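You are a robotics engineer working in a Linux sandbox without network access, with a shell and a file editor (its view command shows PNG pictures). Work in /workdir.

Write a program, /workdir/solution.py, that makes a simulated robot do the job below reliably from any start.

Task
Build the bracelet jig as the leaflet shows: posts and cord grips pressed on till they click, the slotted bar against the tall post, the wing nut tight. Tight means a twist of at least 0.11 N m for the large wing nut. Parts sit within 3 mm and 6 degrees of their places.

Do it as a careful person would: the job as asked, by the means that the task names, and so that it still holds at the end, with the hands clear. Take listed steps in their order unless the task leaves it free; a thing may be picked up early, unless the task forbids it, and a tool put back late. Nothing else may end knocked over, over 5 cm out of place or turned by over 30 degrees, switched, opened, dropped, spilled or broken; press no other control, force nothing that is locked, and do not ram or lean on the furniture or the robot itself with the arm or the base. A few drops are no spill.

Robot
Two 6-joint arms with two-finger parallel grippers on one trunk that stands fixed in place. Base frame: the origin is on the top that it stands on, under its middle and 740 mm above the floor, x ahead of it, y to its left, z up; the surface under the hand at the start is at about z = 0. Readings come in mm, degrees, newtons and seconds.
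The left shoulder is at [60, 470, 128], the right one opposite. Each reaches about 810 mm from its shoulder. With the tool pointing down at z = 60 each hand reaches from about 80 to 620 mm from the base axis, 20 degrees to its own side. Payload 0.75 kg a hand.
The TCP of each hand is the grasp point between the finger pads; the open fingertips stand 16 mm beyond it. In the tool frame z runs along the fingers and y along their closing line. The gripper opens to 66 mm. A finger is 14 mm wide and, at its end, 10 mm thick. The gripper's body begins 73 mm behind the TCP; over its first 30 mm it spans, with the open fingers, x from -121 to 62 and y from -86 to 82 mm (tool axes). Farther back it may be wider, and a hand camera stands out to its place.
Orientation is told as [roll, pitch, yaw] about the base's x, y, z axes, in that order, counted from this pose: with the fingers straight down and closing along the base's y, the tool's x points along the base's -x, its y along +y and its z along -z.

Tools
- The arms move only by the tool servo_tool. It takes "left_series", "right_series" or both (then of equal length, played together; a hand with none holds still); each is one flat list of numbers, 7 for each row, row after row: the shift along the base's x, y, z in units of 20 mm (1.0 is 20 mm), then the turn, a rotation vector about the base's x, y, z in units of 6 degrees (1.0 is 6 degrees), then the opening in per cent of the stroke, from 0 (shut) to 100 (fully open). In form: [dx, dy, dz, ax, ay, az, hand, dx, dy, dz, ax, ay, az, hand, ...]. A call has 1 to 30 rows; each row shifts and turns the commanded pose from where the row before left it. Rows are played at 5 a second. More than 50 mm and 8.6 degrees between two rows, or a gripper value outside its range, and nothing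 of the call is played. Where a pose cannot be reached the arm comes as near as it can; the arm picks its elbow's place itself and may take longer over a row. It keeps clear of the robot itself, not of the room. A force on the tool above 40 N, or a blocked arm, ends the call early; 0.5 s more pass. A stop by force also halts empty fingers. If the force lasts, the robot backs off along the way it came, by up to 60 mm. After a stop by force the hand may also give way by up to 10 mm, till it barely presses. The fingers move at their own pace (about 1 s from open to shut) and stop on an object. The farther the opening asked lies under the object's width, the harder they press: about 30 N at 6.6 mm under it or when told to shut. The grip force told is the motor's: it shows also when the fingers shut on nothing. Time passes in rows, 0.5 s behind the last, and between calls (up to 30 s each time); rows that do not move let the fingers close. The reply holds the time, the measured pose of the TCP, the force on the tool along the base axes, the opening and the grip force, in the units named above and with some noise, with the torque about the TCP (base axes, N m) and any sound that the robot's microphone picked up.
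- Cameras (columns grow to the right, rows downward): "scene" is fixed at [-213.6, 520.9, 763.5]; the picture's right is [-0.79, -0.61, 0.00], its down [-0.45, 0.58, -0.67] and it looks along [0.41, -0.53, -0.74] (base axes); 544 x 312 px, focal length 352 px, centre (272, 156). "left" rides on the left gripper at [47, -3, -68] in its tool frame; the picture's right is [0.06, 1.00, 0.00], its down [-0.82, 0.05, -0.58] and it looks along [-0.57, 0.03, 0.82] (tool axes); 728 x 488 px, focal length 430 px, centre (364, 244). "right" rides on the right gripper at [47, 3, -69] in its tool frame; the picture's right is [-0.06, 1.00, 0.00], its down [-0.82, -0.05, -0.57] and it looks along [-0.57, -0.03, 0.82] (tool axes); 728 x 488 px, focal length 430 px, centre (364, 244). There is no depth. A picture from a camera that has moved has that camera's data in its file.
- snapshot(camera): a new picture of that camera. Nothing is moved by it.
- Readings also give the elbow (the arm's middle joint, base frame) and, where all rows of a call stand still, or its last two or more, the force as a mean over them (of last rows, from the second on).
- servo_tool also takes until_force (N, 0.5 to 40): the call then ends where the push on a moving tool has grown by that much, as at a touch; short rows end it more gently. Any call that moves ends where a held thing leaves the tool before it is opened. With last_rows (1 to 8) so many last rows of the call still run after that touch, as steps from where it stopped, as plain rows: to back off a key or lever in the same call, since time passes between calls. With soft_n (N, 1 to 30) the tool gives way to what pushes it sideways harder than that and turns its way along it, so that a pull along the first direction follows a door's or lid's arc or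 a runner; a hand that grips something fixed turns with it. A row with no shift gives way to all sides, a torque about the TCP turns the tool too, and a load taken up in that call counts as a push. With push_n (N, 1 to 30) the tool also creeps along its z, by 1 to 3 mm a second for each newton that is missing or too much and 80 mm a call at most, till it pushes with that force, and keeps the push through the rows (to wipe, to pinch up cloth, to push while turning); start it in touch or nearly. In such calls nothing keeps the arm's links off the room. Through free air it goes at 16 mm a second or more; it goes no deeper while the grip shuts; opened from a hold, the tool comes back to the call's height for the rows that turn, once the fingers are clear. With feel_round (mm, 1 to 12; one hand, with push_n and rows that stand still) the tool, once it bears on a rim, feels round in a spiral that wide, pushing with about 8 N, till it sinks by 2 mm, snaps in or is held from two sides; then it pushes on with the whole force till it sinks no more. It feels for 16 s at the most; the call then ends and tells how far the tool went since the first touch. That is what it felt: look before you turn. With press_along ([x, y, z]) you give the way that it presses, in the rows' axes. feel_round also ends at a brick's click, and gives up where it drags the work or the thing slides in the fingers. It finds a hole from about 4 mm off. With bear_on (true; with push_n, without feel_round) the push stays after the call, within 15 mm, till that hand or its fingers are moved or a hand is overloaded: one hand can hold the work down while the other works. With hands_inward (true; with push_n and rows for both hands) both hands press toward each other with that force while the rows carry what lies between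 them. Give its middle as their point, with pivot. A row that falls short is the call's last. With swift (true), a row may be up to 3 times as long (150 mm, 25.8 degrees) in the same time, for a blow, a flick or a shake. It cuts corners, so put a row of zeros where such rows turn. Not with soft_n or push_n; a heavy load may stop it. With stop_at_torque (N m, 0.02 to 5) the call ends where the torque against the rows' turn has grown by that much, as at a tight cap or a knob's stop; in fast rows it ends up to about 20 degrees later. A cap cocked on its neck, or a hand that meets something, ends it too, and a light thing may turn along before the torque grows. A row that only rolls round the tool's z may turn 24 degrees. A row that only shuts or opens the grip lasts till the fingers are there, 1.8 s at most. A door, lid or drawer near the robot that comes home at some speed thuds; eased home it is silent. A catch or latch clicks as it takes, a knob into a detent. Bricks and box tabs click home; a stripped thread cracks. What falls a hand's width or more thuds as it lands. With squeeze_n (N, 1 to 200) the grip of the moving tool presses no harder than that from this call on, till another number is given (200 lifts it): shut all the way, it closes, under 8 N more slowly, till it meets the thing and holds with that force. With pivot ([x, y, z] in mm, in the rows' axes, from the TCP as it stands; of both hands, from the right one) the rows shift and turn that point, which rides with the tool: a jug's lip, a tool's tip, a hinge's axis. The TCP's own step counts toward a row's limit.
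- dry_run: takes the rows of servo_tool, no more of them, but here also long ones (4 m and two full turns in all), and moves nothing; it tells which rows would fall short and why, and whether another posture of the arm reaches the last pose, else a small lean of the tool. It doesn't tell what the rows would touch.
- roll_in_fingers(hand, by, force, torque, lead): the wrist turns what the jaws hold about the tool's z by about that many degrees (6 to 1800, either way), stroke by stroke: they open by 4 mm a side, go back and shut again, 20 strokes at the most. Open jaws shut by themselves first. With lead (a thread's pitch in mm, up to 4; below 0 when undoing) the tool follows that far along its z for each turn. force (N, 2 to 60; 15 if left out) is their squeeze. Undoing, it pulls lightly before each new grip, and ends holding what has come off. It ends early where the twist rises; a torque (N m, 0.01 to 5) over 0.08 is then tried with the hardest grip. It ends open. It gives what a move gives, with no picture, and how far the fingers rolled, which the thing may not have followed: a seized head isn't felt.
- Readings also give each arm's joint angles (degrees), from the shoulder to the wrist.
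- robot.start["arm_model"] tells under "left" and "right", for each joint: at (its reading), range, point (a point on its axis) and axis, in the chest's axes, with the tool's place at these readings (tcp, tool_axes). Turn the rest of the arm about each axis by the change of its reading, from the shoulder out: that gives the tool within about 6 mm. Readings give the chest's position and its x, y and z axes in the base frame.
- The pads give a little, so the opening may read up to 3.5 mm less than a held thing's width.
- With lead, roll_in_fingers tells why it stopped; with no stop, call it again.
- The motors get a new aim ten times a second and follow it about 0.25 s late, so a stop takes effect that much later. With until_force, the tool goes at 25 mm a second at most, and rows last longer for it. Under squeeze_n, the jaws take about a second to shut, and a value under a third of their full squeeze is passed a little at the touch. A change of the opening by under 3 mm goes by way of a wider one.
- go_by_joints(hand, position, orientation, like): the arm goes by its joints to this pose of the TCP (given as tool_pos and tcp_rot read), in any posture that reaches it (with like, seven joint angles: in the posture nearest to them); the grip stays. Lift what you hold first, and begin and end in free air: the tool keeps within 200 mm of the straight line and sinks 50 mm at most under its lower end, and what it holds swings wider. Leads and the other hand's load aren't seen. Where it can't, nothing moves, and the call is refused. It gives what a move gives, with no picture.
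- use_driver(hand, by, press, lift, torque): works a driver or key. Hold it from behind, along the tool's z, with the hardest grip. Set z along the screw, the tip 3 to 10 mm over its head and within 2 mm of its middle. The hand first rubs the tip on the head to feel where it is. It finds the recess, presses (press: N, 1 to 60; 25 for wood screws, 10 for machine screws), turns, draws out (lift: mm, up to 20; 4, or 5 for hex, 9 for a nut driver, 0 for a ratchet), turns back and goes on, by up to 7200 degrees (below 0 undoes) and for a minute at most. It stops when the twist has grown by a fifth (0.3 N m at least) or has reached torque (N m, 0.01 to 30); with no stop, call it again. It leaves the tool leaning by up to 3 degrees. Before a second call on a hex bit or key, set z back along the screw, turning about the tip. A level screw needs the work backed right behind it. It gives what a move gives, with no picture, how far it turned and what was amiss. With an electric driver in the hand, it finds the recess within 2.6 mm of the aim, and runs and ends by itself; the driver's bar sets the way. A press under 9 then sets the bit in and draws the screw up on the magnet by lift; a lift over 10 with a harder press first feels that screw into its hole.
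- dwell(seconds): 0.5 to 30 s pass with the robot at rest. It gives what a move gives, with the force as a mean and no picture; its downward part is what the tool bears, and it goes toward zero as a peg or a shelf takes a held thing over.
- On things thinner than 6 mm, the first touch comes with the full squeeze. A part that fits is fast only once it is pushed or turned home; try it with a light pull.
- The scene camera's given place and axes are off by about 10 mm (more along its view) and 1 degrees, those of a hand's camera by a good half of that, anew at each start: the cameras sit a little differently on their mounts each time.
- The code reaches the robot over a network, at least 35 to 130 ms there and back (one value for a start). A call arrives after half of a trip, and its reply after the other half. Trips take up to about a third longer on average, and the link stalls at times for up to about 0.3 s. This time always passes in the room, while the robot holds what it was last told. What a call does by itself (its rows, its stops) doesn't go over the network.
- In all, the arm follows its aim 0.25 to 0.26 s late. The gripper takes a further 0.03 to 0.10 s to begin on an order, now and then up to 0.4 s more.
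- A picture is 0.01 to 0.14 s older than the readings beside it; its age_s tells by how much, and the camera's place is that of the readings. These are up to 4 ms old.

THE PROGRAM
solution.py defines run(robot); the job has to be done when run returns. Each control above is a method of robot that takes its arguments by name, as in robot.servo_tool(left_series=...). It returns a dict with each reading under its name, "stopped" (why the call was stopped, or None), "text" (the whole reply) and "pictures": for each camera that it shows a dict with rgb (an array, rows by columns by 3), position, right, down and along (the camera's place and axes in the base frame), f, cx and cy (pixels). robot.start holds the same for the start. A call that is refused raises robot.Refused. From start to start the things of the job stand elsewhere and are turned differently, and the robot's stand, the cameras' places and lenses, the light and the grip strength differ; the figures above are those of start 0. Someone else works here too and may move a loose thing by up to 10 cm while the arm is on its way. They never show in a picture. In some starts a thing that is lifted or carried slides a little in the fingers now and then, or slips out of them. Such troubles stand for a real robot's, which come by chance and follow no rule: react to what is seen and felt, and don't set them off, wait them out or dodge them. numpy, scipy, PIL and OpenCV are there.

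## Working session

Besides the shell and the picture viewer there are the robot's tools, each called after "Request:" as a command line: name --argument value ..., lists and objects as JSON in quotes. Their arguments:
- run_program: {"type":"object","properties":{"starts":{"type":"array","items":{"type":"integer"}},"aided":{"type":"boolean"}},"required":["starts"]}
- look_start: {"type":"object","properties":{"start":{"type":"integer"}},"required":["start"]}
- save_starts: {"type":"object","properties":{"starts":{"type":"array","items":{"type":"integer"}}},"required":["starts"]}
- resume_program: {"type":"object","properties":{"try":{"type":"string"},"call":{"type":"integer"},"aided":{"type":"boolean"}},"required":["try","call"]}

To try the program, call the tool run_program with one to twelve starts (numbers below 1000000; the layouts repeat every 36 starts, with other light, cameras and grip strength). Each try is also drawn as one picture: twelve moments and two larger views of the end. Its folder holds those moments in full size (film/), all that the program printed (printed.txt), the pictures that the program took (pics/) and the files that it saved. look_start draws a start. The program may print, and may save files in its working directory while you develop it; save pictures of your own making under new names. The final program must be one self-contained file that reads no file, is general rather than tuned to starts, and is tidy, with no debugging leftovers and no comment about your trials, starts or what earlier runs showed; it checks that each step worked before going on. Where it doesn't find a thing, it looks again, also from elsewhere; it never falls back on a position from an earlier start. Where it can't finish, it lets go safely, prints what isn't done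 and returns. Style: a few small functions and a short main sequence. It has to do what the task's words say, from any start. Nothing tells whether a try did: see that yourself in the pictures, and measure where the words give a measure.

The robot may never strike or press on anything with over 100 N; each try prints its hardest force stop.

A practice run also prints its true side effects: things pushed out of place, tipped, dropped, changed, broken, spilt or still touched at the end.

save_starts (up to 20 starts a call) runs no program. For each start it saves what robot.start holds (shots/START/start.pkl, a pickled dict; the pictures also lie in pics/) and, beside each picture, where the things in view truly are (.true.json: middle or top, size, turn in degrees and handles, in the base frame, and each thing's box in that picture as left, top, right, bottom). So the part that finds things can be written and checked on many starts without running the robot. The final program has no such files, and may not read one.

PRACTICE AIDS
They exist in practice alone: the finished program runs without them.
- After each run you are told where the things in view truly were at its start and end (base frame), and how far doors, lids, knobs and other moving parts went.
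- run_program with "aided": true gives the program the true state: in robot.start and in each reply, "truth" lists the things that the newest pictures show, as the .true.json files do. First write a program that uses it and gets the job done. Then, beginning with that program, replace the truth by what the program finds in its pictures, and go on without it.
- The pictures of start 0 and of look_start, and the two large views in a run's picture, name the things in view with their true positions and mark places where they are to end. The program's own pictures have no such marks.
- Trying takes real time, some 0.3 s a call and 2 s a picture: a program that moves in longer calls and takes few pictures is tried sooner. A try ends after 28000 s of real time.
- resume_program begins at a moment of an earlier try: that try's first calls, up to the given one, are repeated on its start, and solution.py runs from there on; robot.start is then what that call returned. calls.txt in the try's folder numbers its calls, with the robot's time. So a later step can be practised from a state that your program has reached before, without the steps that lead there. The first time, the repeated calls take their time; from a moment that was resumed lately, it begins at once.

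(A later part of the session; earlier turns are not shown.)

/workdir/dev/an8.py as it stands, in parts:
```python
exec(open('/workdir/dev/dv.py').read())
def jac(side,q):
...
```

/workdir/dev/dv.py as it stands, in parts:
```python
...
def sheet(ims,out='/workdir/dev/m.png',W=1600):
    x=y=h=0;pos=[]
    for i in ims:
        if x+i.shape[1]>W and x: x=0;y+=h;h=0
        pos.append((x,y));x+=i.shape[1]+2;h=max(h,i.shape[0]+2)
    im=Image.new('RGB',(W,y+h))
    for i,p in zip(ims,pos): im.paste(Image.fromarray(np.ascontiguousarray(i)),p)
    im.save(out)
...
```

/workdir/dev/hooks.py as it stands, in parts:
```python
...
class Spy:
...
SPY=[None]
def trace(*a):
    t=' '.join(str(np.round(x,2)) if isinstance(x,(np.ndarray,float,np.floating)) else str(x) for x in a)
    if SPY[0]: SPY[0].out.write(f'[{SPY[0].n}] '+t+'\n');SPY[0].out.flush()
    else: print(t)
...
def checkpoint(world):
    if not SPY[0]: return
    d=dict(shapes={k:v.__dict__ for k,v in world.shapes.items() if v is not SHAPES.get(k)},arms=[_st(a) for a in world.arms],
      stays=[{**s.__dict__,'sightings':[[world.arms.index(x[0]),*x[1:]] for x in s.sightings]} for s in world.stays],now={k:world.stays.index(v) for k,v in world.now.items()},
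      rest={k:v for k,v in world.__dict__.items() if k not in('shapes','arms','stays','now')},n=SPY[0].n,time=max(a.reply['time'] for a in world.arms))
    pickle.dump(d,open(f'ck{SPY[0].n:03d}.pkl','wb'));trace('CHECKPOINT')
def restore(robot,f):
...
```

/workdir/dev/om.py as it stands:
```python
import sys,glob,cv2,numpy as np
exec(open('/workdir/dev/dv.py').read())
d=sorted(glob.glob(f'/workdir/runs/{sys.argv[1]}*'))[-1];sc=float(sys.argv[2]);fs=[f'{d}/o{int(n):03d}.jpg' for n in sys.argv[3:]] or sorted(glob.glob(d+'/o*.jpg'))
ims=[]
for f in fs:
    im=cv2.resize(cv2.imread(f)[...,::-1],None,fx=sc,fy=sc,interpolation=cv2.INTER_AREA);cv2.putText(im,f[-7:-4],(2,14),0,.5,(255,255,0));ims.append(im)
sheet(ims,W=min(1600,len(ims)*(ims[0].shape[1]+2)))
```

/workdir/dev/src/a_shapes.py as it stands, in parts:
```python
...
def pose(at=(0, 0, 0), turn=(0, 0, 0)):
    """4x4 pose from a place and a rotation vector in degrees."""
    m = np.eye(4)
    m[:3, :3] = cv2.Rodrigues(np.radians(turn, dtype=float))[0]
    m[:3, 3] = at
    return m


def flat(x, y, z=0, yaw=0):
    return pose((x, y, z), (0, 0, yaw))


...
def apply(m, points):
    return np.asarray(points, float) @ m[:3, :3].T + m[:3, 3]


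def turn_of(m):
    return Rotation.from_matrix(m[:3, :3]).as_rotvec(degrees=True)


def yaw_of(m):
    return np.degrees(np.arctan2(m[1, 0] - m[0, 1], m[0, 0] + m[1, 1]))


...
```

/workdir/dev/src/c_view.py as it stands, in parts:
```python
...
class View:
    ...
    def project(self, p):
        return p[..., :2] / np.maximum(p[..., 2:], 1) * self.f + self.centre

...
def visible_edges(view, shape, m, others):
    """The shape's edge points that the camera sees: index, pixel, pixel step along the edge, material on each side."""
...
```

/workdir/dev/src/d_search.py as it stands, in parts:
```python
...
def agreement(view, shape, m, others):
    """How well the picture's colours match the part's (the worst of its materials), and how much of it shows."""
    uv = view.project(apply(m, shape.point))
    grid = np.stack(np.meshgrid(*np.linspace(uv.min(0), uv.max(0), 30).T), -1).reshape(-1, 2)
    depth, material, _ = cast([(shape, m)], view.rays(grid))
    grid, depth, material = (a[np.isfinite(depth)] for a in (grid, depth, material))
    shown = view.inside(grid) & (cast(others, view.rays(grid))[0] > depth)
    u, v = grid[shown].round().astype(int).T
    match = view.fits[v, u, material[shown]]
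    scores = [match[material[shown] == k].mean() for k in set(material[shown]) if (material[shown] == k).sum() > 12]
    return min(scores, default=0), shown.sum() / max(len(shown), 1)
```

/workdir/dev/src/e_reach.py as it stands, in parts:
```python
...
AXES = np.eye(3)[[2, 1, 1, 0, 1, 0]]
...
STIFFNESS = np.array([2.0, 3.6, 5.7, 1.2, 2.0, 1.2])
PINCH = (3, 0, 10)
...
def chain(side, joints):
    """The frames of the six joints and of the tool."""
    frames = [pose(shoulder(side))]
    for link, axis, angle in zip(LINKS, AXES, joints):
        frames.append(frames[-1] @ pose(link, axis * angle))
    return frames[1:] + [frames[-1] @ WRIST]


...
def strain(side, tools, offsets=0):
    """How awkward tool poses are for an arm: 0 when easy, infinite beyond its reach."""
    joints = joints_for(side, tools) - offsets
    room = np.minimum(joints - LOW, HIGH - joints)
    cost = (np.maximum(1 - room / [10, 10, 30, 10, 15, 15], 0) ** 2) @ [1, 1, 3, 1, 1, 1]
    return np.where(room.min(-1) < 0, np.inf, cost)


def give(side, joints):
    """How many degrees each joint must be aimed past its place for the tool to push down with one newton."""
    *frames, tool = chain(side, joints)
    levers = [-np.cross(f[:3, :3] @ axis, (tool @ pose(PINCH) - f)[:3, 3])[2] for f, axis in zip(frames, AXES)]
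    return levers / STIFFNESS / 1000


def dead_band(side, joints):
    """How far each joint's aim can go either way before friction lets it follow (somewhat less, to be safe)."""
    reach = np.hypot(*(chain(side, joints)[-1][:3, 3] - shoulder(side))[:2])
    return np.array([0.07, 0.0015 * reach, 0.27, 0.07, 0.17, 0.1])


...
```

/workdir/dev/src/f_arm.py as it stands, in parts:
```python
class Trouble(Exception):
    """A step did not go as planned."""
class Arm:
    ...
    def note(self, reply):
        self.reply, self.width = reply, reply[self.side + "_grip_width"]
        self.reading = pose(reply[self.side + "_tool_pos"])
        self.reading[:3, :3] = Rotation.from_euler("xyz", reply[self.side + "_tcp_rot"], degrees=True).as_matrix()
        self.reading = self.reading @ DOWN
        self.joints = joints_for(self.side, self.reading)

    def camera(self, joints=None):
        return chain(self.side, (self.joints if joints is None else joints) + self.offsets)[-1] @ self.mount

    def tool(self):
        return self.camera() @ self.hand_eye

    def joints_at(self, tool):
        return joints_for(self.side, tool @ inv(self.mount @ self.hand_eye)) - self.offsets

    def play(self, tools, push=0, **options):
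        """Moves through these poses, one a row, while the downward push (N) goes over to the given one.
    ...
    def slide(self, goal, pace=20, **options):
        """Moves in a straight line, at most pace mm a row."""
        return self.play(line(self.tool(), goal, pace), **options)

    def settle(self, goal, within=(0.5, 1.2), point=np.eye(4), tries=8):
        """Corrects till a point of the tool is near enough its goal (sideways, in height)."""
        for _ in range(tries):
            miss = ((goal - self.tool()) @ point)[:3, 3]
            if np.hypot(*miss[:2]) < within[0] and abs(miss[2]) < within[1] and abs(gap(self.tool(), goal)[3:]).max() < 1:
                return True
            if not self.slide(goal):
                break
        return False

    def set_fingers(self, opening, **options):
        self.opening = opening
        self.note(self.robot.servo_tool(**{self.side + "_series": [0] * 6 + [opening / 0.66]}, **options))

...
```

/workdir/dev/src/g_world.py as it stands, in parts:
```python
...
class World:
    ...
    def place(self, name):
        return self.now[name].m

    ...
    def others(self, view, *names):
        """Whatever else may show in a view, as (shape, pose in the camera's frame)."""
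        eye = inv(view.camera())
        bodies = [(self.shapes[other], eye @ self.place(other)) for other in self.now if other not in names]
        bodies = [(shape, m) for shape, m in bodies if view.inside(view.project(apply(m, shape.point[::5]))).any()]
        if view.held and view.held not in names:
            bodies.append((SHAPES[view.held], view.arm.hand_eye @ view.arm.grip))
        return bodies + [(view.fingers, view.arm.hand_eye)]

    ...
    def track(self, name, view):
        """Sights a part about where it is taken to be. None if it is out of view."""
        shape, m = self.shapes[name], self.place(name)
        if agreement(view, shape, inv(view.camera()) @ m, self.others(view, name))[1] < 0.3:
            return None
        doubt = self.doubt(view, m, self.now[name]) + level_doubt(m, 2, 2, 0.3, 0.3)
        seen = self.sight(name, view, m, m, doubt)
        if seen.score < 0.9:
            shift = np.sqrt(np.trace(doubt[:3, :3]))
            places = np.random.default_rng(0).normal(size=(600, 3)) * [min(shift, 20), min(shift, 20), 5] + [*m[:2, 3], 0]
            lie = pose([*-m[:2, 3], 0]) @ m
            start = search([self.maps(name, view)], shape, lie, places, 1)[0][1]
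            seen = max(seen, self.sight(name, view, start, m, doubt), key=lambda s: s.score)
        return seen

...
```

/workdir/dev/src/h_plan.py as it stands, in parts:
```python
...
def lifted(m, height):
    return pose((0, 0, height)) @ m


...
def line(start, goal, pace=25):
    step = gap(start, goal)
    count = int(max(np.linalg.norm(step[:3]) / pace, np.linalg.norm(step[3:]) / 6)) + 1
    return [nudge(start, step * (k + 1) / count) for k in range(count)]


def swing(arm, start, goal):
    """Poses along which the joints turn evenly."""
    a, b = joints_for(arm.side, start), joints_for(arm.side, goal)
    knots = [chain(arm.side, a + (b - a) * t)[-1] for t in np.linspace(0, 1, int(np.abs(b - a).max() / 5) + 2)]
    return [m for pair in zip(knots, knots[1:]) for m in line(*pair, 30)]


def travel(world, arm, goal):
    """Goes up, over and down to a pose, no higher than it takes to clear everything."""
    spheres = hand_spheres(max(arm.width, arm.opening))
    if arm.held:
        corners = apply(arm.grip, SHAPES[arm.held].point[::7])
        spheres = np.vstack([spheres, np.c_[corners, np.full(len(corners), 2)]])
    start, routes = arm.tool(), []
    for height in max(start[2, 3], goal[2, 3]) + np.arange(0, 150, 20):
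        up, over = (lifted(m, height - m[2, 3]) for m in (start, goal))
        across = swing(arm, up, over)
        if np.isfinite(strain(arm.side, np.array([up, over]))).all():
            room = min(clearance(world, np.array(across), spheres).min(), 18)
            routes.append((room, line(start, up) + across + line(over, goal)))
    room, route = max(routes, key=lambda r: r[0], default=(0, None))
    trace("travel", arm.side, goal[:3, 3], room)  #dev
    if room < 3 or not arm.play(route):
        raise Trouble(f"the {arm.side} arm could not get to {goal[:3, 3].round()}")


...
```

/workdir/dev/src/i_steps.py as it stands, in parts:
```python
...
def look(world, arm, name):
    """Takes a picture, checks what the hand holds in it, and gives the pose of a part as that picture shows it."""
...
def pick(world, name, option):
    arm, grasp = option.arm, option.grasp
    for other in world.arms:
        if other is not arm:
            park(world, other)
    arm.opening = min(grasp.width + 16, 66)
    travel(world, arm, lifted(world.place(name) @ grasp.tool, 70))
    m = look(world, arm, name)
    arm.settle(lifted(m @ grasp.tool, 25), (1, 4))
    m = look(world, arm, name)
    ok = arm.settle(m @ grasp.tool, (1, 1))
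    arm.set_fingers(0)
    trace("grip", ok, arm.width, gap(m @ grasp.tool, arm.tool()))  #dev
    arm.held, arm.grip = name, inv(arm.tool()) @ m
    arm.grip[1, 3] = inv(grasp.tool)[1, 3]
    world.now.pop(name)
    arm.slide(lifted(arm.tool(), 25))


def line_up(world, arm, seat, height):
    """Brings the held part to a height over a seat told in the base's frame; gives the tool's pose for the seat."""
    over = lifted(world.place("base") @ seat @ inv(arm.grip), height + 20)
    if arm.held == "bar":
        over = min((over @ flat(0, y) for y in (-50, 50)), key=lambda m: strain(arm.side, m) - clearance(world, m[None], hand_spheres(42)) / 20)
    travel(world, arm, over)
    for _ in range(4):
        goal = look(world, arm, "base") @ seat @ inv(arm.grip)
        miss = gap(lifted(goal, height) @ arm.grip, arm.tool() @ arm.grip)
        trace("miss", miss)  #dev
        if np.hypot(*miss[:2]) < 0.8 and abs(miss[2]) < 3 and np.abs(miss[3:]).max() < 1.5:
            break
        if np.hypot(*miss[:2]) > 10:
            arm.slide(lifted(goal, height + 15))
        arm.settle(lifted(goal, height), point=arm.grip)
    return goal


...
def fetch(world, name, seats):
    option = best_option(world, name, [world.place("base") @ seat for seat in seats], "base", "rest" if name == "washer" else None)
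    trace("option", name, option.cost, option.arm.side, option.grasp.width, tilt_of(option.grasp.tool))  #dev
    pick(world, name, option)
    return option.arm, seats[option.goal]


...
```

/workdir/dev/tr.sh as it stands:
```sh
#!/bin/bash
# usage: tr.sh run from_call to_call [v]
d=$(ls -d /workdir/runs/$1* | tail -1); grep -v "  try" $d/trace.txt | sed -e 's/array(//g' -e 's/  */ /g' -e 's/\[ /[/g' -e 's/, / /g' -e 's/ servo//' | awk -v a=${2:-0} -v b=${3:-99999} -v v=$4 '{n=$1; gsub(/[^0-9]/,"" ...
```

View /workdir/dev/m.png

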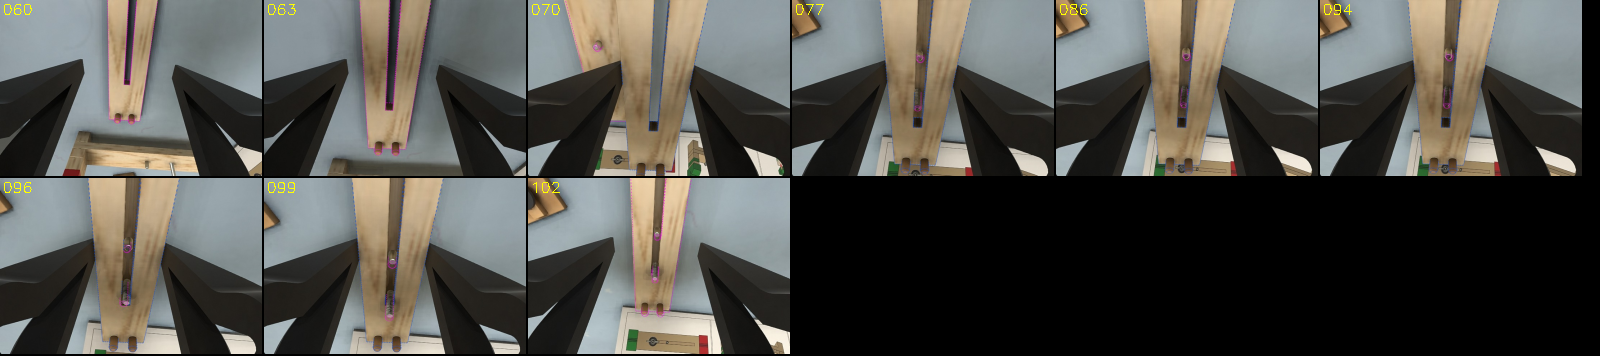

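```bash
cd /workdir/dev; ./tr.sh 018 60 95 v | grep "^ #"
```

```text
 #61 l n3 d[-0.6 -1. -43. ] -> [202.6 157.5 42.6] [-0.4 0.5 -83.1] F[1.5 -1.2 4.6] Tz0.04 w58.0 
 #62 l n1 d[2.5 -4.6 3.2] -> [204.2 155.6 42.0] [0.1 0.4 -83.0] F[-3.0 6.0 0.0] Tz0.05 w58.0 
 #64 l n2 d[-1.8 3.1 -25.6] -> [202.6 155.1 19.8] [0.2 0.3 -83.0] F[0.0 -1.2 4.0] Tz0.03 w58.0 
 #65 l n1 d[2.4 -1.9 0.9] -> [201.9 156.3 16.8] [-0.4 0.8 -83.1] F[-3.8 7.8 0.0] Tz-0.04 w58.0 
 #66 l n1 d[2.9 -2.5 7.3] -> [203.5 154.9 18.0] [-0.3 0.7 -82.8] F[-0.3 0.9 -6.2] Tz0.01 w58.0 
 #67 l n1 d[0. 0. 0.] -> [204.5 155.2 18.6] [-0.3 0.6 -82.9] F[1.0 -4.2 0.2] Tz-0.04 w40.6 
 #68 l n2 d[-0.3 0.2 25.8] -> [204.7 155.2 41.0] [-0.4 0.7 -82.9] F[0.1 -0.3 -7.9] Tz0.0 w40.6 
 #69 l n24 d[42. -114.9 44.2] -> [247.4 37.9 97.4] [2.1 0.1 3.9] F[1.3 -0.1 4.3] Tz-0.02 w40.6 
 #71 l n3 d[1.7 -51.2 -3.8] -> [252.3 -10.9 85.4] [1.2 0.8 4.4] F[-4.1 13.8 -1.7] Tz-0.02 w40.6 
 #72 l n1 d[-4. -0.1 -11.1] -> [250.2 -13.4 80.0] [0.5 1.3 4.6] F[0.7 -2.0 3.3] Tz-0.01 w40.6 
 #73 l n1 d[-0.8 0.8 3. ] -> [247.6 -12.6 75.4] [0.8 0.9 4.1] F[4.3 -9.5 0.4] Tz-0.02 w40.6 
 #74 l n1 d[2.5 -0.9 8. ] -> [247.6 -12.4 77.0] [1.0 1.0 3.9] F[-1.8 3.1 -4.4] Tz0.0 w40.6 
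 #75 l n1 d[0.9 0.9 1.9] -> [249.3 -13.0 77.7] [0.3 1.2 4.4] F[5.4 -14.2 -2.2] Tz0.01 w40.6 
 #76 l n1 d[-1.3 0.4 -3.6] -> [249.0 -11.9 77.6] [0.7 1.1 4.4] F[1.6 -2.5 -2.1] Tz-0.02 w40.6 
 #78 l n1 d[-0.6 -0.1 4.5] -> [247.1 -12.1 78.8] [0.4 -0.7 3.8] F[7.7 -17.2 -0.5] Tz0.0 w40.6 
 #79 l n1 d[2.5 0.5 0.3] -> [248.7 -11.4 78.7] [0.1 -1.4 4.2] F[6.0 -16.0 -2.0] Tz0.03 w40.6 
 #80 l n1 d[-0.7 -0.9 -9.4] -> [248.2 -11.7 81.6] [0.2 -1.2 4.3] F[-3.3 8.9 -1.0] Tz-0.01 w40.6 
 #81 l n1 d[0.4 -0.9 -4.6] -> [247.7 -12.1 77.8] [0.4 -1.0 3.8] F[-4.1 10.1 -1.3] Tz0.02 w40.6 
 #82 l n1 d[1. -0.8 7.8] -> [248.2 -13.2 77.7] [0.1 -1.0 3.9] F[-1.4 2.9 -3.7] Tz-0.02 w40.6 
 #83 l n1 d[-0.3 3. 7.5] -> [249.2 -11.6 78.4] [0.4 -0.9 4.1] F[5.4 -14.9 -2.6] Tz-0.04 w40.6 
 #84 l n1 d[-1.5 -1.4 -0. ] -> [249.2 -10.9 79.2] [0.3 -0.9 4.1] F[2.6 -10.8 -3.0] Tz-0.02 w40.6 
 #85 l n1 d[-0. -3.1 -2.1] -> [248.0 -13.2 80.1] [-0.2 -1.1 4.1] F[0.8 -2.5 -2.6] Tz-0.01 w40.6 
 #87 l n1 d[0.8 3.2 -7. ] -> [248.0 -12.8 81.6] [0.1 -1.0 4.1] F[-3.1 9.3 -2.7] Tz-0.04 w40.6 
 #88 l n1 d[-0.3 2. -6.8] -> [248.1 -12.9 79.1] [-0.1 -1.1 3.8] F[0.7 -2.2 4.1] Tz0.03 w40.6 
 #89 l n1 d[0.6 -0.3 1.2] -> [247.6 -11.8 77.2] [0.4 -1.0 4.1] F[-4.3 11.7 -1.9] Tz-0.05 w40.6 
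 #90 l n1 d[0.9 -0.9 8.5] -> [248.2 -11.1 78.3] [0.7 -1.1 4.1] F[-0.9 0.2 -1.0] Tz0.05 w40.6 
 #91 l n1 d[-0.6 -0.7 5.6] -> [249.0 -12.3 78.8] [0.2 -1.2 4.1] F[4.8 -14.6 -1.6] Tz0.0 w40.6 
 #92 l n1 d[-1.9 0.2 0.3] -> [247.6 -12.8 79.7] [-0.1 -0.8 3.6] F[6.3 -17.5 -0.6] Tz-0.02 w40.6 
 #93 l n1 d[1. 0.7 -3.4] -> [248.1 -12.3 79.5] [0.0 -1.0 3.9] F[3.1 -9.4 -1.2] Tz-0.02 w40.6 
 #95 l n9 d[-0.4 1.5 -35.5] -> [249.4 -10.7 56.5] [0.3 -1.4 4.2] F[0.4 -1.4 3.7] Tz0.02 w40.6 
```

```bash
cd /workdir/dev; cp ../solution.py exp2.py; cat > ../solution.py <<'E'
import glob
for f in sorted(glob.glob('/workdir/dev/src/*.py'))+['/workdir/dev/hooks.py']: exec(compile(open(f).read(),f,'exec'))
def run(robot):
    robot=SPY[0]=Spy(robot);A=[Arm(robot,s) for s in SIDES];D=[]
    for a in A[::-1]: a.play(swing(a,a.tool(),flat(260,470*SIDES[a.side],240)@DOWN))
    rng=np.random.default_rng(1)
    for a,(x,y,z,yaw) in [(A[0],(248,-12,130,4)),(A[0],(150,200,130,-30))]:
        a.play(swing(a,a.tool(),flat(x,y,z,yaw)@DOWN));E=[];tot=np.zeros(6);q0=a.joints
        for k in range(45):
            new=rng.normal(size=6)*[.3,1,.6,.4,.6,.4];dq=(new-tot)*(1 if k%3==0 else .25);tot=tot+dq
            p,q=chain(a.side,q0+tot-dq)[-1],chain(a.side,q0+tot)[-1]
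            a.note(robot.servo_tool(**{a.side+'_series':[*(q-p)[:3,3]/20,*turn_of(q@inv(p))/6,100]}));Q=[a.joints];J=[a.reply[a.side+'_joint angles']]
            for _ in range(2): a.note(robot.dwell(seconds=.5));Q.append(a.joints);J.append(a.reply[a.side+'_joint angles'])
            E.append((tot,np.array(Q)-q0,J))
        D.append((a.side,E))
    pickle.dump(D,open('hyst.pkl','wb'))
E
cat > an9.py <<'E'
exec(open('/workdir/dev/dv.py').read())
f=sorted(glob.glob('/workdir/runs/*/hyst.pkl'))[-1];ims=[]
for side,E in pickle.load(open(f,'rb')):
    c=np.array([e[0] for e in E]);q=np.array([e[1] for e in E]);J=np.array([e[2] for e in E])
    print('creep',(q[:,1]-q[:,0]).std(0),(q[:,2]-q[:,1]).std(0),'joint readings',(J[:,2]-J[:,1]).std(0))
    for j in (0,1,2,4):
        im=np.full((190,790,3),255,'uint8');s=40/[.3,1,.6,.4,.6,.4][j]
        cv2.polylines(im,[np.c_[np.repeat(np.arange(46),2)[1:-1]*17,95-np.repeat(c[:,j],2)*s].astype('int32')],False,(255,0,0),1)
        for k in range(45):
            for i in range(3): cv2.circle(im,(k*17+3+i*5,int(95-(q[k,i,j]-(q[:,:,j].mean()-c[:,j].mean()))*s)),2,(0,0,255),-1)
        cv2.putText(im,f'j{j+1}',(2,14),0,.5,(0,0,0));ims.append(im)
sheet(ims)
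E
```

```text
(no output)
```

Request:
run_program --starts '[10]' --aided true

```text
start 10: the program ran to its end; ended at 301 s after 274 calls; force stops 0; side effects: none; picture: runs/019_start10/film.png
truly, at the start (base frame, mm): ruled jig base middle [243.0, -13.0, 27.0], turned -1.0 degrees; slotted jig bar middle [204.0, 145.0, 12.0], turned -88.0 degrees; nylon washer middle [225.0, -134.0, 18.0], turned -68.0 degrees; tall jig post middle [117.0, -225.0, 29.0], turned 122.0 degrees; large wing nut middle [308.0, -196.0, 8.0], turned 71.0 degrees; short jig post middle [40.0, 188.0, 23.0], turned 82.0 degrees; cord grip middle [103.0, 266.0, 12.0], turned -48.0 degrees; cord grip middle [207.0, -305.0, 12.0], turned 116.0 degrees; jig leaflet middle [502.0, 138.0, 133.0], turned -96.0 degrees; hardware rest middle [235.0, -159.0, 8.0], turned -68.0 degrees; masking tape roll middle [570.0, 450.0, 12.0], turned -90.0 degrees
truly, at the end (base frame, mm): ruled jig base middle [243.0, -13.0, 27.0], turned -1.0 degrees; slotted jig bar middle [204.0, 145.0, 12.0], turned -88.0 degrees; nylon washer middle [225.0, -134.0, 18.0], turned -68.0 degrees; tall jig post middle [117.0, -225.0, 29.0], turned 122.0 degrees; short jig post middle [40.0, 188.0, 23.0], turned 82.0 degrees; cord grip middle [103.0, 266.0, 12.0], turned -48.0 degrees; cord grip middle [207.0, -305.0, 12.0], turned 116.0 degrees; jig leaflet middle [502.0, 138.0, 133.0], turned -96.0 degrees; hardware rest middle [235.0, -159.0, 8.0], turned -68.0 degrees
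```

```bash
cd /workdir/dev; python3 an9.py
```

```text
creep [0.02 0.04 0.08 0.05 0.08 0.05] [0.01 0.04 0.08 0.01 0.06 0.01] joint readings [0.   0.03 0.   0.05 0.01 0.03 0.  ]
creep [0.06 0.03 0.04 0.06 0.08 0.08] [0.03 0.03 0.04 0.05 0.04 0.06] joint readings [0.03 0.02 0.   0.05 0.02 0.03 0.02]
```

View /workdir/dev/m.png

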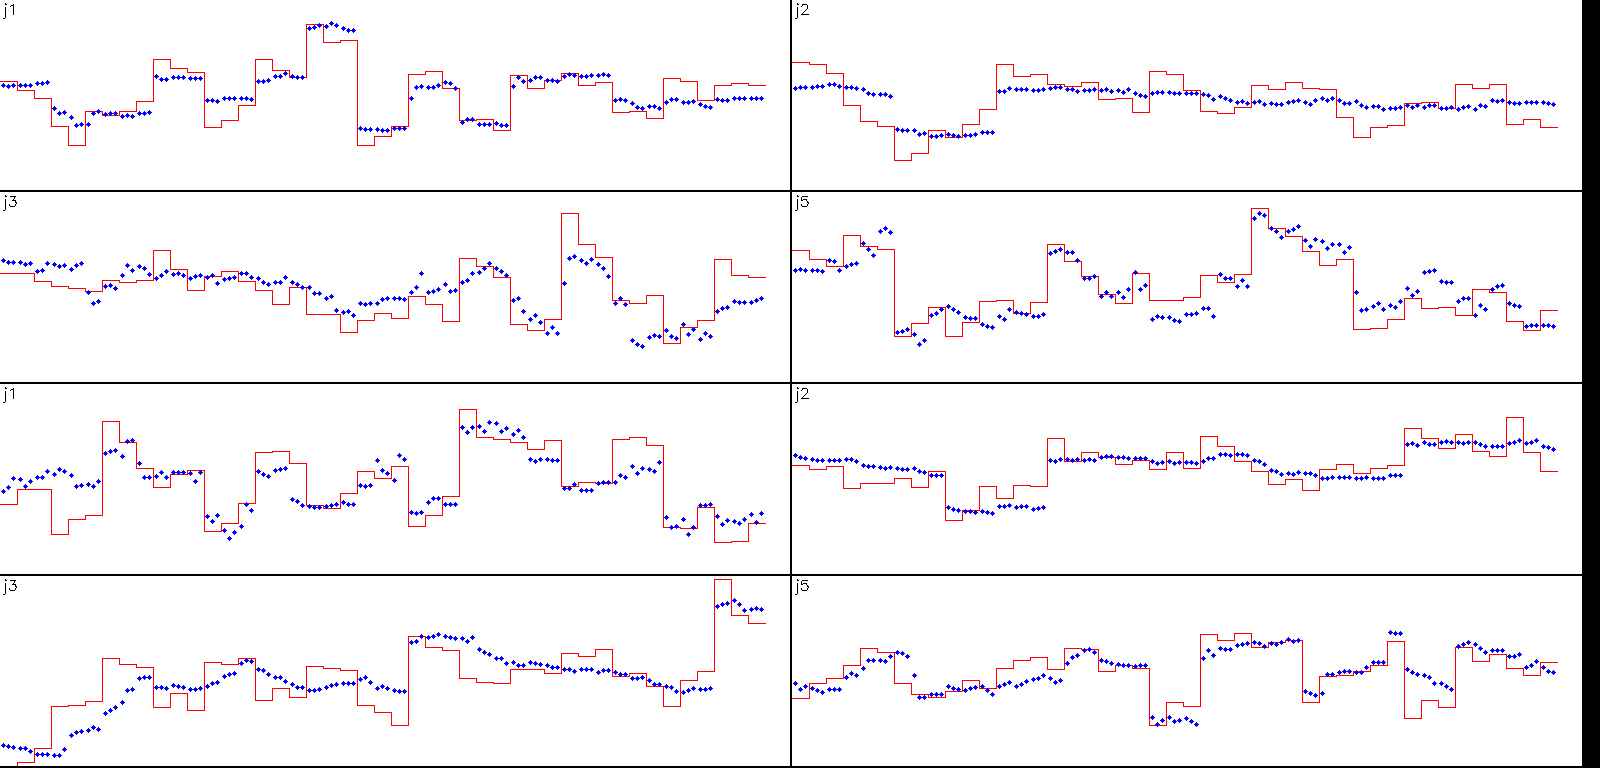

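```bash
cd /workdir/dev; python3 - <<'E'
p='/workdir/dev/src/f_arm.py';s=open(p).read()
a=s.index('    def settle(');b=s.index('    def set_fingers')
s=s[:a]+'''    def settle(self, goal, point=pose(PINCH), sideways=0.7, height=2.5):
        """Corrects till a point of the tool is near enough its goal; small misses are left to the lightest joints."""
        for _ in range(8):
            miss = ((goal - self.tool()) @ point)[:3, 3]
            if abs(miss[2]) > height or np.hypot(*miss[:2]) > 4 or np.abs(gap(self.tool(), goal)[3:]).max() > 1.3:
                moved = self.slide(goal)
            elif np.hypot(*miss[:2]) > sideways:
                joints = self.joints.copy()
                joints[[0, 4]] += np.linalg.solve(levers(self.side, joints, point)[[0, 4], :2].T, miss[:2])
                moved = self.play([self.camera(joints) @ self.hand_eye])
            else:
                return
            if not moved:
                raise Trouble(f"the {self.side} arm was stopped")

'''+s[b:]
open(p,'w').write(s)
p='/workdir/dev/src/e_reach.py';s=open(p).read()
a=s.index('def give(');b=s.index('def dead_band')
s=s[:a]+'''def levers(side, joints, point=pose(PINCH)):
    """How a point of the tool moves (mm) for a degree of each joint."""
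    *frames, tool = chain(side, joints)
    return np.radians([np.cross(f[:3, :3] @ axis, (tool @ point - f)[:3, 3]) for f, axis in zip(frames, AXES)])


def give(side, joints):
    """How many degrees each joint must be aimed past its place for the tool to push down with one newton."""
    return -np.degrees(levers(side, joints)[:, 2]) / 1000 / STIFFNESS


'''+s[b:]
open(p,'w').write(s)
p='/workdir/dev/src/h_plan.py';s=open(p).read()
s=s.replace('''    for height in max(start[2, 3], goal[2, 3]) + np.arange(0, 150, 20):
        up, over = (lifted(m, height - m[2, 3]) for m in (start, goal))''','''    for height in np.arange(min(start[2, 3], goal[2, 3]), 300, 20):
        up, over = (lifted(m, max(height - m[2, 3], 0)) for m in (start, goal))''').replace('''        across = swing(arm, up, over)
        if np.isfinite(strain(arm.side, np.array([up, over]))).all():
''','''        if not routes or np.isfinite(strain(arm.side, np.array([up, over]), arm.offsets)).all():
            across = swing(arm, up, over)
''').replace("key=lambda r: r[0], default=(0, None))","key=lambda r: r[0])").replace('''line(over, goal)))
''','''line(over, goal)))
            if room == 18:
                break
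''')
open(p,'w').write(s)
p='/workdir/dev/src/g_world.py';s=open(p).read()
s=s.replace('''        if agreement(view, shape, inv(view.camera()) @ m, self.others(view, name))[1] < 0.3:
''','''        if np.abs(visible_edges(view, shape, inv(view.camera()) @ m, self.others(view, name))[2]).sum() < 130:
''')
open(p,'w').write(s)
p='/workdir/dev/src/d_search.py';s=open(p).read()
s=s.replace('''    uv = view.project(apply(m, shape.point))
    grid''','''    uv = np.clip(view.project(apply(m, shape.point)), -100, 2 * view.centre + 100)
    grid''')
open(p,'w').write(s)
p='/workdir/dev/src/i_steps.py';s=open(p).read()
s=s.replace('arm.settle(lifted(m @ grasp.tool, 25), (1, 4))','arm.settle(lifted(m @ grasp.tool, 25), sideways=2, height=5)').replace('ok = arm.settle(m @ grasp.tool, (1, 1))','ok = arm.settle(m @ grasp.tool, sideways=1, height=1.3)').replace('point=arm.grip)','arm.grip)')
s=s.replace("np.hypot(*miss[:2]) < 0.8 and abs(miss[2]) < 3 and np.abs(miss[3:]).max() < 1.5","np.hypot(*miss[:2]) < 0.9 and abs(miss[2]) < 3 and np.abs(miss[3:]).max() < 1.7")
open(p,'w').write(s)
E
cp exp2.py ../solution.py
```

```text
(no output)
```

Request:
resume_program --try "017_start10" --call 55 --aided true

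```text
start 10: the program ran to its end; ended at 222 s after 69 calls; force stops 1, the hardest at 46 N; side effects: jk nut is still touched; picture: runs/020_start10/film.png
truly, at the start (base frame, mm): ruled jig base middle [243.0, -13.0, 27.0], turned -1.0 degrees; slotted jig bar middle [204.0, 145.0, 12.0], turned -88.0 degrees; nylon washer middle [225.0, -134.0, 18.0], turned -68.0 degrees; tall jig post middle [117.0, -225.0, 29.0], turned 122.0 degrees; large wing nut middle [308.0, -196.0, 8.0], turned 71.0 degrees; short jig post middle [40.0, 188.0, 23.0], turned 82.0 degrees; cord grip middle [103.0, 266.0, 12.0], turned -48.0 degrees; cord grip middle [207.0, -305.0, 12.0], turned 116.0 degrees; jig leaflet middle [502.0, 138.0, 133.0], turned -96.0 degrees; hardware rest middle [235.0, -159.0, 8.0], turned -68.0 degrees; masking tape roll middle [570.0, 450.0, 12.0], turned -90.0 degrees
truly, at the end (base frame, mm): ruled jig base middle [240.0, -17.0, 27.0], turned 0.0 degrees; slotted jig bar middle [248.0, -17.0, 42.0], turned -1.0 degrees; nylon washer middle [282.0, -17.0, 43.0], turned -88.0 degrees; tall jig post middle [145.0, -17.0, 59.0], turned 0.0 degrees; large wing nut middle [281.0, -17.0, 66.0], turned 179.0 degrees; short jig post middle [40.0, 188.0, 23.0], turned 82.0 degrees; cord grip middle [103.0, 266.0, 12.0], turned -48.0 degrees; cord grip middle [207.0, -305.0, 12.0], turned 116.0 degrees; hardware rest middle [239.0, -159.0, 8.0], turned -69.0 degrees; jig leaflet middle [502.0, 138.0, 133.0], turned -96.0 degrees; sealed paste pot middle [550.0, 550.0, 42.0], turned -90.0 degrees; masking tape roll middle [570.0, 450.0, 12.0], turned -90.0 degrees
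```

```bash
cd /workdir/dev; ./tr.sh 020 62; python3 om.py 020 0.36
```

```text
[62] grip None 41.2 [0.44 -4.34 2.11 -0.07 -0.14 1.14]
[63] travel left [247.95 34.49 93.84] 18
[65] held bar 0.9 [0.87 0.24 -0.56 -0.71 0.06 0.23]
[65] look base ([0.91 0.42]) [-0.75 -1.31 -0.52 -0.01 0.3  0.44]))
[65] truth ruledjigba:[242,-14,27]y0t0z[0,54] slottedjig:[262,35,87]y-1t2z[73,101]
[65] left [-0.13 0.04 0.09 0.07 0.16 0.03]
[65] miss [5.26 49.83 17.54 1.51 -0.89 -0.47]
[73] held bar 0.92 [-0.24 -0.07 0.25 0.25 0.04 -0.04]
[73] look base ([0.86 0.15]) [-0.42 0.36 -0.03 0.08 0.07 -0.67]))
[73] truth ruledjigba:[242,-14,27]y0t0z[0,54] slottedjig:[256,-14,70]y0t1z[57,82]
[73] left [-0.15 0.1 -0.03 0.06 0.1 -0.22]
[73] miss [-0.12 0.45 0.32 0.45 0.41 0.56]
[75] held bar 0.91 [-0.72 -0.06 0.06 -0.43 -0. 0.05]
[75] look base ([0.87 0.15]) [-0.56 1.3  0.48 0.28 0.21 1.34]))
[75] truth ruledjigba:[242,-13,27]y0t0z[0,54] slottedjig:[257,-13,47]y-1t1z[35,60]
[75] left [-0.42 0.8 0.33 0.31 0.19 0.77]
[78] held bar 0.92 [-0.12 -0.04 0.04 -0.12 -0.11 -0.06]
[78] look base ([0.86 0.14]) [-2.9  0.16 -0.19 0.37 0.21 0.04]))
[78] truth ruledjigba:[240,-13,27]y0t1z[0,54] slottedjig:[248,-13,42]y-1t1z[30,54]
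[78] left [-2.37 0.17 0.17 0.34 0.39 0.06]
[81] look base ([0.92 0.74]) [-3.02 -3.  -0.42 -0.04 0.16 0.08]))
[81] truth ruledjigba:[240,-17,27]y0t0z[0,54]
[81] left [-0.1 -0.06 -0.19 -0.02 0.11 0. ]
[81] CHECKPOINT
[81] option washer 0.0 right 22 180.0
[81] travel left [260. 470. 240.] 18
[82] travel right [222.13 -132.48 99. ] 18
[84] look washer ([0.84 1. ]) [0.24 0.52 -0.34 -0.07 0.06 -17.49]))
[84] truth nylonwasher:[225,-134,18]y-68t0z[16,19]
[84] left [-0.03 0.15 -0.38 -0.08 0.04 -1.65]
[86] look washer ([0.78 1. ]) [-0.1  0.73 -0.95 -0.25 -0.03 -0.85]))
[86] truth nylonwasher:[225,-134,18]y-68t0z[16,19]
[86] left [-0.01 0.25 -0.51 -0.12 -0.04 -0.05]
 #95 r n1 d[0. 0. 0.] -> [223.0 -126.5 34.4] [-1.1 -1.3 116.0] F[-0.7 -3.3 12.0] Tz-0.07 w33.8 stopped in row 1 (right hand): the force on the tool passed its limit at 46 N (the readings are from after the stop); the commanded pose is now the measured one
[95] grip None 33.8 [1.41 -3.01 -3.06 0.43 -0.07 1.37]
[96] travel right [281.19 -15.95 93.52] 18
[98] held washer 0.87 [0.05 -1.44 -1.89 1.06 -0.32 -0.04]
[98] look base ([0.87 0.75]) [-0.72 -1.97 0.44 -0.66 0.96 0.29]))
[98] truth ruledjigba:[240,-17,27]y0t0z[0,54] nylonwasher:[279,-16,76]y-92t1z[74,78]
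[98] left [-0.28 -0.37 -0.05 -0.49 0.66 0.08]
[98] miss [-2.53 0.79 14.88 0.91 -0.92 -0. ]
[102] held washer 0.82 [0.07 0.31 -0.6 0.93 -0.18 -0. ]
[102] look base ([0.88 0.7 ]) [-0.24 -0.06 -0.37 -0.39 0.76 0.14]))
[102] truth ruledjigba:[240,-17,27]y0t0z[0,54] nylonwasher:[282,-18,61]y-92t1z[59,62]
[102] left [-0.17 -0.07 -0.2 -0.26 0.57 0.08]
[102] miss [0.42 -0.16 -1.11 0.65 -0.08 -0.16]
[104] held washer 0.9 [-0.06 -0.42 0.86 -1.03 0.17 0.11]
[104] look base ([0.87 0.7 ]) [-0.4  -0.63 -0.09 -0.31 0.41 -0.17]))
[104] truth ruledjigba:[240,-17,27]y0t0z[0,54] nylonwasher:[282,-18,51]y-92t2z[49,53]
[104] left [-0.29 -0.43 -0.06 -0.24 0.33 -0.11]
[107] look base ([0.88 0.79]) [0.55 -0.52 -0.78 -0.31 0.14 -0.41]))
[107] truth ruledjigba:[240,-17,27]y0t0z[0,54]
[107] left [0.06 -0.18 -0.46 -0.22 0.1 -0.02]
[107] CHECKPOINT
[107] option wing nut 1.95 right 13 170.0
[107] travel right [307.98 -191.46 87.33] 18
[109] look wing nut ([0.9 1. ]) [-2.1  -1.06 -0.11 -0.06 -0.09 -0.35]))
[109] truth largewingn:[308,-196,8]y71t0z[0,16]
[109] left [-0.06 -0.02 -0.09 0.09 0.11 -0.02]
[111] look wing nut ([0.78 1. ]) [-0.25 0.36 -0.32 -0.08 -0.01 0.34]))
[111] truth largewingn:[308,-196,8]y71t0z[0,16]
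[111] left [-0.06 0.1 -0.26 -0.05 0.01 0.11]
[115] grip None 11.2 [-0.88 -1.17 -1.25 0.49 -0.29 -0.03]
[116] travel right [275.4 -19.07 95.72] 18
[119] held wing nut 0.84 [0.13 0.28 -0.36 0.96 0.71 -0.12]
[119] look base ([0.87 0.47]) [-0.21 1.04 0.16 0.96 -0.27 -0.32]))
[119] truth ruledjigba:[240,-17,27]y0t0z[0,54] largewingn:[282,-17,80]y179t3z[71,89]
[119] left [-0.01 0.54 0.08 0.84 -0.2 -0.08]
[119] miss [-0.88 -0.04 15.14 2.09 -1.56 0.07]
[124] held wing nut 0.87 [0.03 0.06 -0.02 0.32 0.03 0.1 ]
[124] look base ([0.89 0.47]) [0.17 0.63 0.02 0.5  -0.34 -0.17]))
[124] truth ruledjigba:[240,-17,27]y0t0z[0,54] largewingn:[281,-17,66]y179t1z[57,74]
[124] left [0.11 0.37 -0.05 0.4 -0.24 -0.09]
[124] miss [0.25 0.37 0.62 0.31 0.04 0.3 ]
[124] CHECKPOINT
```

View /workdir/dev/m.png

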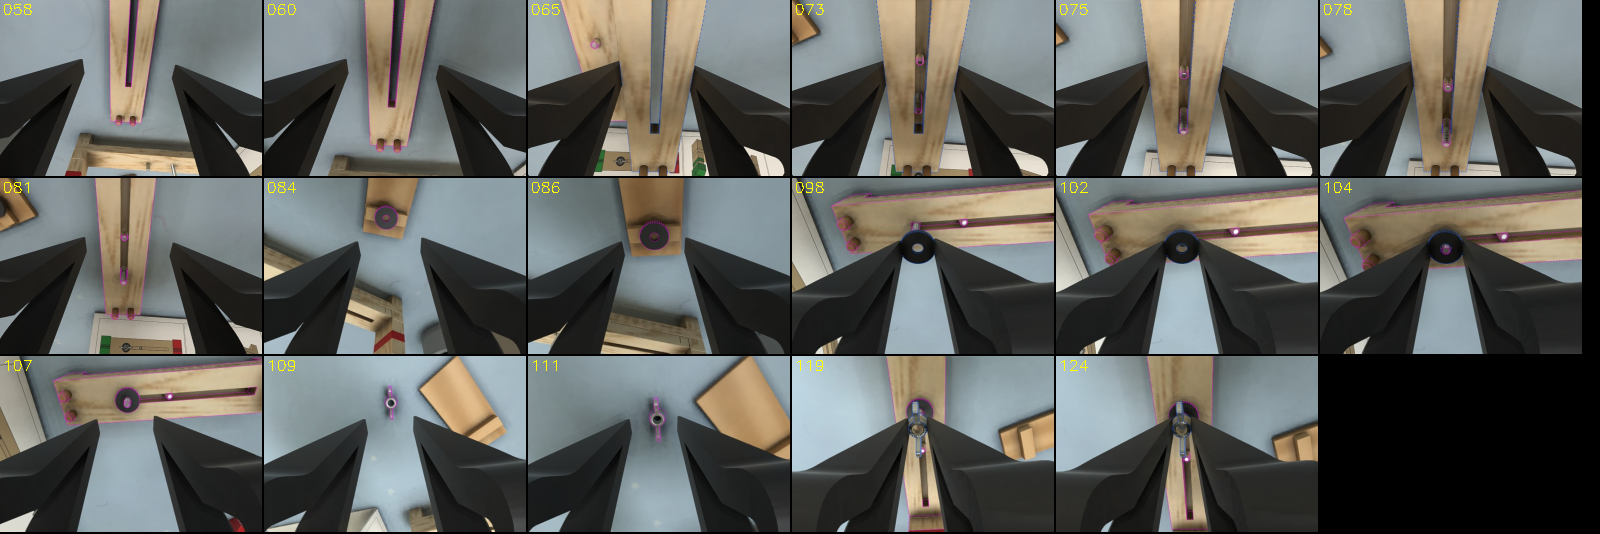

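```bash
cd /workdir/dev; ./tr.sh 020 59 81 v | grep "^ #"; ./tr.sh 020 110 124 v | grep "^ #"; python3 om.py 020 1 111 124
```

```text
 #59 l n3 d[-0.2 0.2 -45.1] -> [202.3 154.5 44.9] [-0.3 0.3 -82.7] F[0.5 -1.2 4.4] Tz0.03 w58.2 
 #61 l n2 d[2. 1.5 -26.2] -> [203.6 156.1 17.6] [0.4 -0.1 -83.0] F[0.2 -0.5 4.1] Tz0.07 w58.2 
 #62 l n1 d[0. 0. 0.] -> [199.4 155.6 16.5] [0.1 0.3 -84.1] F[-4.5 5.6 4.5] Tz0.02 w41.2 
 #63 l n2 d[1.3 -4. 33.3] -> [203.4 156.7 38.7] [0.0 0.7 -83.3] F[-0.5 -1.0 -6.4] Tz0.03 w41.1 
 #64 l n24 d[44.1 -116. 44.8] -> [252.1 36.1 92.1] [2.5 -0.3 2.7] F[1.1 -1.4 4.0] Tz-0.03 w41.1 
 #66 l n3 d[-4.7 -50.7 -0.7] -> [246.2 -11.2 86.1] [1.3 0.5 3.2] F[-4.6 12.6 -1.8] Tz-0.04 w41.1 
 #67 l n1 d[1.4 -0.5 -14. ] -> [246.9 -14.9 78.0] [0.9 0.6 3.3] F[0.9 -0.8 3.4] Tz-0.03 w41.1 
 #68 l n1 d[0.1 1.4 -1.9] -> [246.3 -12.8 73.0] [1.3 0.7 3.3] F[1.6 -5.7 3.1] Tz0.01 w41.1 
 #69 l n1 d[0.7 -0.7 -0. ] -> [246.9 -12.7 73.0] [1.3 0.7 3.3] F[-0.9 1.5 1.7] Tz0.0 w41.1 
 #70 l n1 d[-1. -1.2 -0. ] -> [247.2 -14.2 72.6] [0.8 0.7 3.3] F[2.4 -3.1 1.9] Tz-0.03 w41.1 
 #71 l n1 d[-0.2 2. 0.1] -> [246.5 -14.0 72.2] [0.8 1.0 3.3] F[1.1 -3.3 0.8] Tz0.03 w41.1 
 #72 l n1 d[1.5 -2.2 9.1] -> [246.9 -12.9 75.0] [1.3 1.0 3.3] F[-3.8 8.4 -3.4] Tz0.04 w41.1 
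 #74 l n9 d[-0.8 1.9 -32.1] -> [247.6 -11.5 52.9] [0.8 0.3 2.7] F[1.2 -3.8 2.2] Tz0.04 w41.1 
 #76 l n5 d[-8.9 -0.1 -2.1] -> [240.0 -11.8 49.3] [1.2 0.4 3.2] F[0.2 2.1 1.0] Tz0.0 w41.1 
 #77 l n2 d[0.1 -2.1 -3.3] -> [239.0 -12.4 46.9] [1.4 0.7 3.3] F[-4.8 12.9 1.7] Tz-0.03 w41.1 
 #79 l n1 d[0. 0. 0.] -> [238.6 -12.8 46.1] [1.4 0.8 3.4] F[-2.5 6.7 1.2] Tz-0.02 w54.9 
 #80 l n3 d[0.9 -2.4 61.2] -> [238.3 -12.6 89.0] [1.4 0.9 3.3] F[1.6 -2.2 -5.8] Tz-0.05 w54.9 
 #110 r n3 d[0.3 -3.5 -56.9] -> [306.8 -190.0 47.1] [1.7 8.6 77.8] F[-0.3 0.4 4.5] Tz0.02 w28.9 
 #112 r n2 d[-1.9 1.9 -28. ] -> [303.8 -189.1 19.1] [1.4 8.4 77.7] F[1.2 0.9 4.2] Tz-0.09 w28.9 
 #113 r n1 d[2.7 -0.1 -0.3] -> [303.7 -189.5 17.6] [1.4 8.5 77.8] F[-0.1 0.9 5.4] Tz-0.03 w29.3 
 #114 r n1 d[3.7 2.9 3.6] -> [306.2 -187.6 20.0] [1.1 8.3 77.8] F[-5.3 -5.9 0.2] Tz-0.06 w29.0 
 #115 r n1 d[0. 0. 0.] -> [307.3 -187.8 20.1] [0.9 8.4 77.9] F[-3.7 -3.7 0.6] Tz-0.04 w11.2 
 #116 r n2 d[0.6 1.6 32.3] -> [307.5 -187.2 42.6] [1.3 8.5 77.6] F[0.4 0.5 -5.8] Tz0.05 w11.2 
 #117 r n30 d[-22.9 140.1 34.6] -> [288.6 -46.6 83.9] [-0.8 5.6 165.1] F[-4.1 -9.7 -0.4] Tz-0.02 w11.2 
 #118 r n5 d[-14.9 32.1 11.5] -> [273.0 -13.2 94.6] [-0.6 7.0 -173.9] F[-5.7 -11.7 -0.9] Tz-0.02 w11.2 
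 #120 r n1 d[-1.6 -1. -4.7] -> [272.5 -12.6 79.8] [-2.5 9.0 -174.2] F[5.0 13.1 -1.4] Tz-0.04 w11.2 
 #121 r n1 d[-1.3 -2.3 -0.3] -> [271.2 -14.9 79.8] [-2.3 8.9 -174.2] F[2.2 7.2 -4.7] Tz0.06 w11.2 
 #122 r n1 d[0.7 2. 0.2] -> [271.1 -14.7 80.0] [-2.4 8.9 -174.2] F[4.1 10.3 -1.4] Tz0.01 w11.2 
 #123 r n1 d[1.2 0.3 0.1] -> [271.3 -14.2 80.2] [-2.6 8.9 -174.3] F[1.5 6.7 -2.7] Tz-0.08 w11.2 
```

View /workdir/dev/m.png

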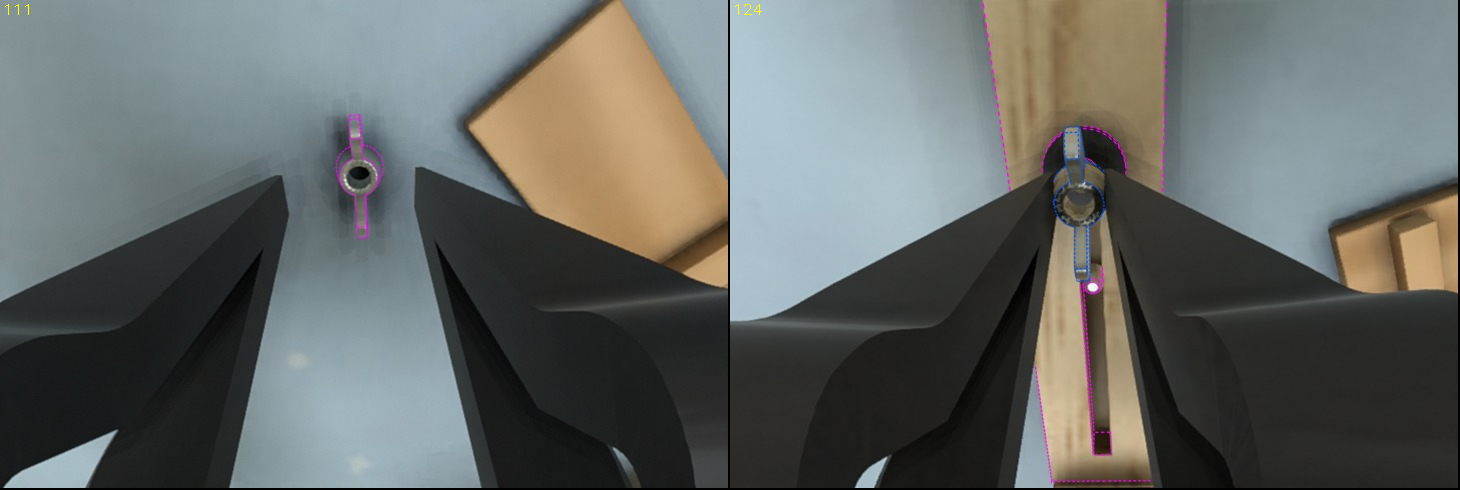

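```bash
cd /workdir/dev; cat > ../solution.py <<'E'
import glob
for f in sorted(glob.glob('/workdir/dev/src/*.py'))+['/workdir/dev/hooks.py']: exec(compile(open(f).read(),f,'exec'))
def run(robot):
    robot=SPY[0]=Spy(robot);world=restore(robot,'/workdir/runs/020_start10/ck107.pkl')
    GRASPS['wing nut']=[Grasp(pose((0,0,9),(0,0,f))@DOWN@inv(pose((2,0,10))),13) for f in (0,180)]
    arm,seat=fetch(world,'wing nut',[SEATS['wing nut']@flat(0,0,0,y) for y in range(0,360,30)])
    # start of stroke with j6=-90
    seat=seat@flat(0,0,0,arm.joints_at(world.place('base')@seat@inv(arm.grip))[5]+90)
    trace('j6',arm.joints_at(world.place('base')@seat@inv(arm.grip)))
    goal=line_up(world,arm,seat,14);checkpoint(world)
    arm.slide(lifted(goal,8),pace=2);look(world,arm,'base')
    arm.play([arm.tool()]*2,push=3);checkpoint(world)
    for k in range(3):
        N=arm.tool()@arm.grip;N=flat(*N[:3,3],yaw_of(N));T=arm.tool();trace('z',N[:3,3])
        turn=lambda a:lifted(N@flat(0,0,0,-a)@inv(N)@T,-a/360)
        for a in (0,60,120): arm.play([turn(a+x) for x in np.arange(6,61,6)],push=3)
        look(world,arm,'base');checkpoint(world)
        T2=arm.tool();arm.play([T2],push=0)
        arm.set_fingers(46);arm.held=None
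        arm.play([lifted(turn(a),1) for a in np.arange(174,-1,-6)]);look(world,arm,'base')
        arm.settle(lifted(T,T2[2,3]-T[2,3]));arm.set_fingers(0);arm.held='wing nut';arm.play([arm.tool()],push=3)
E
```

```text
(no output)
```

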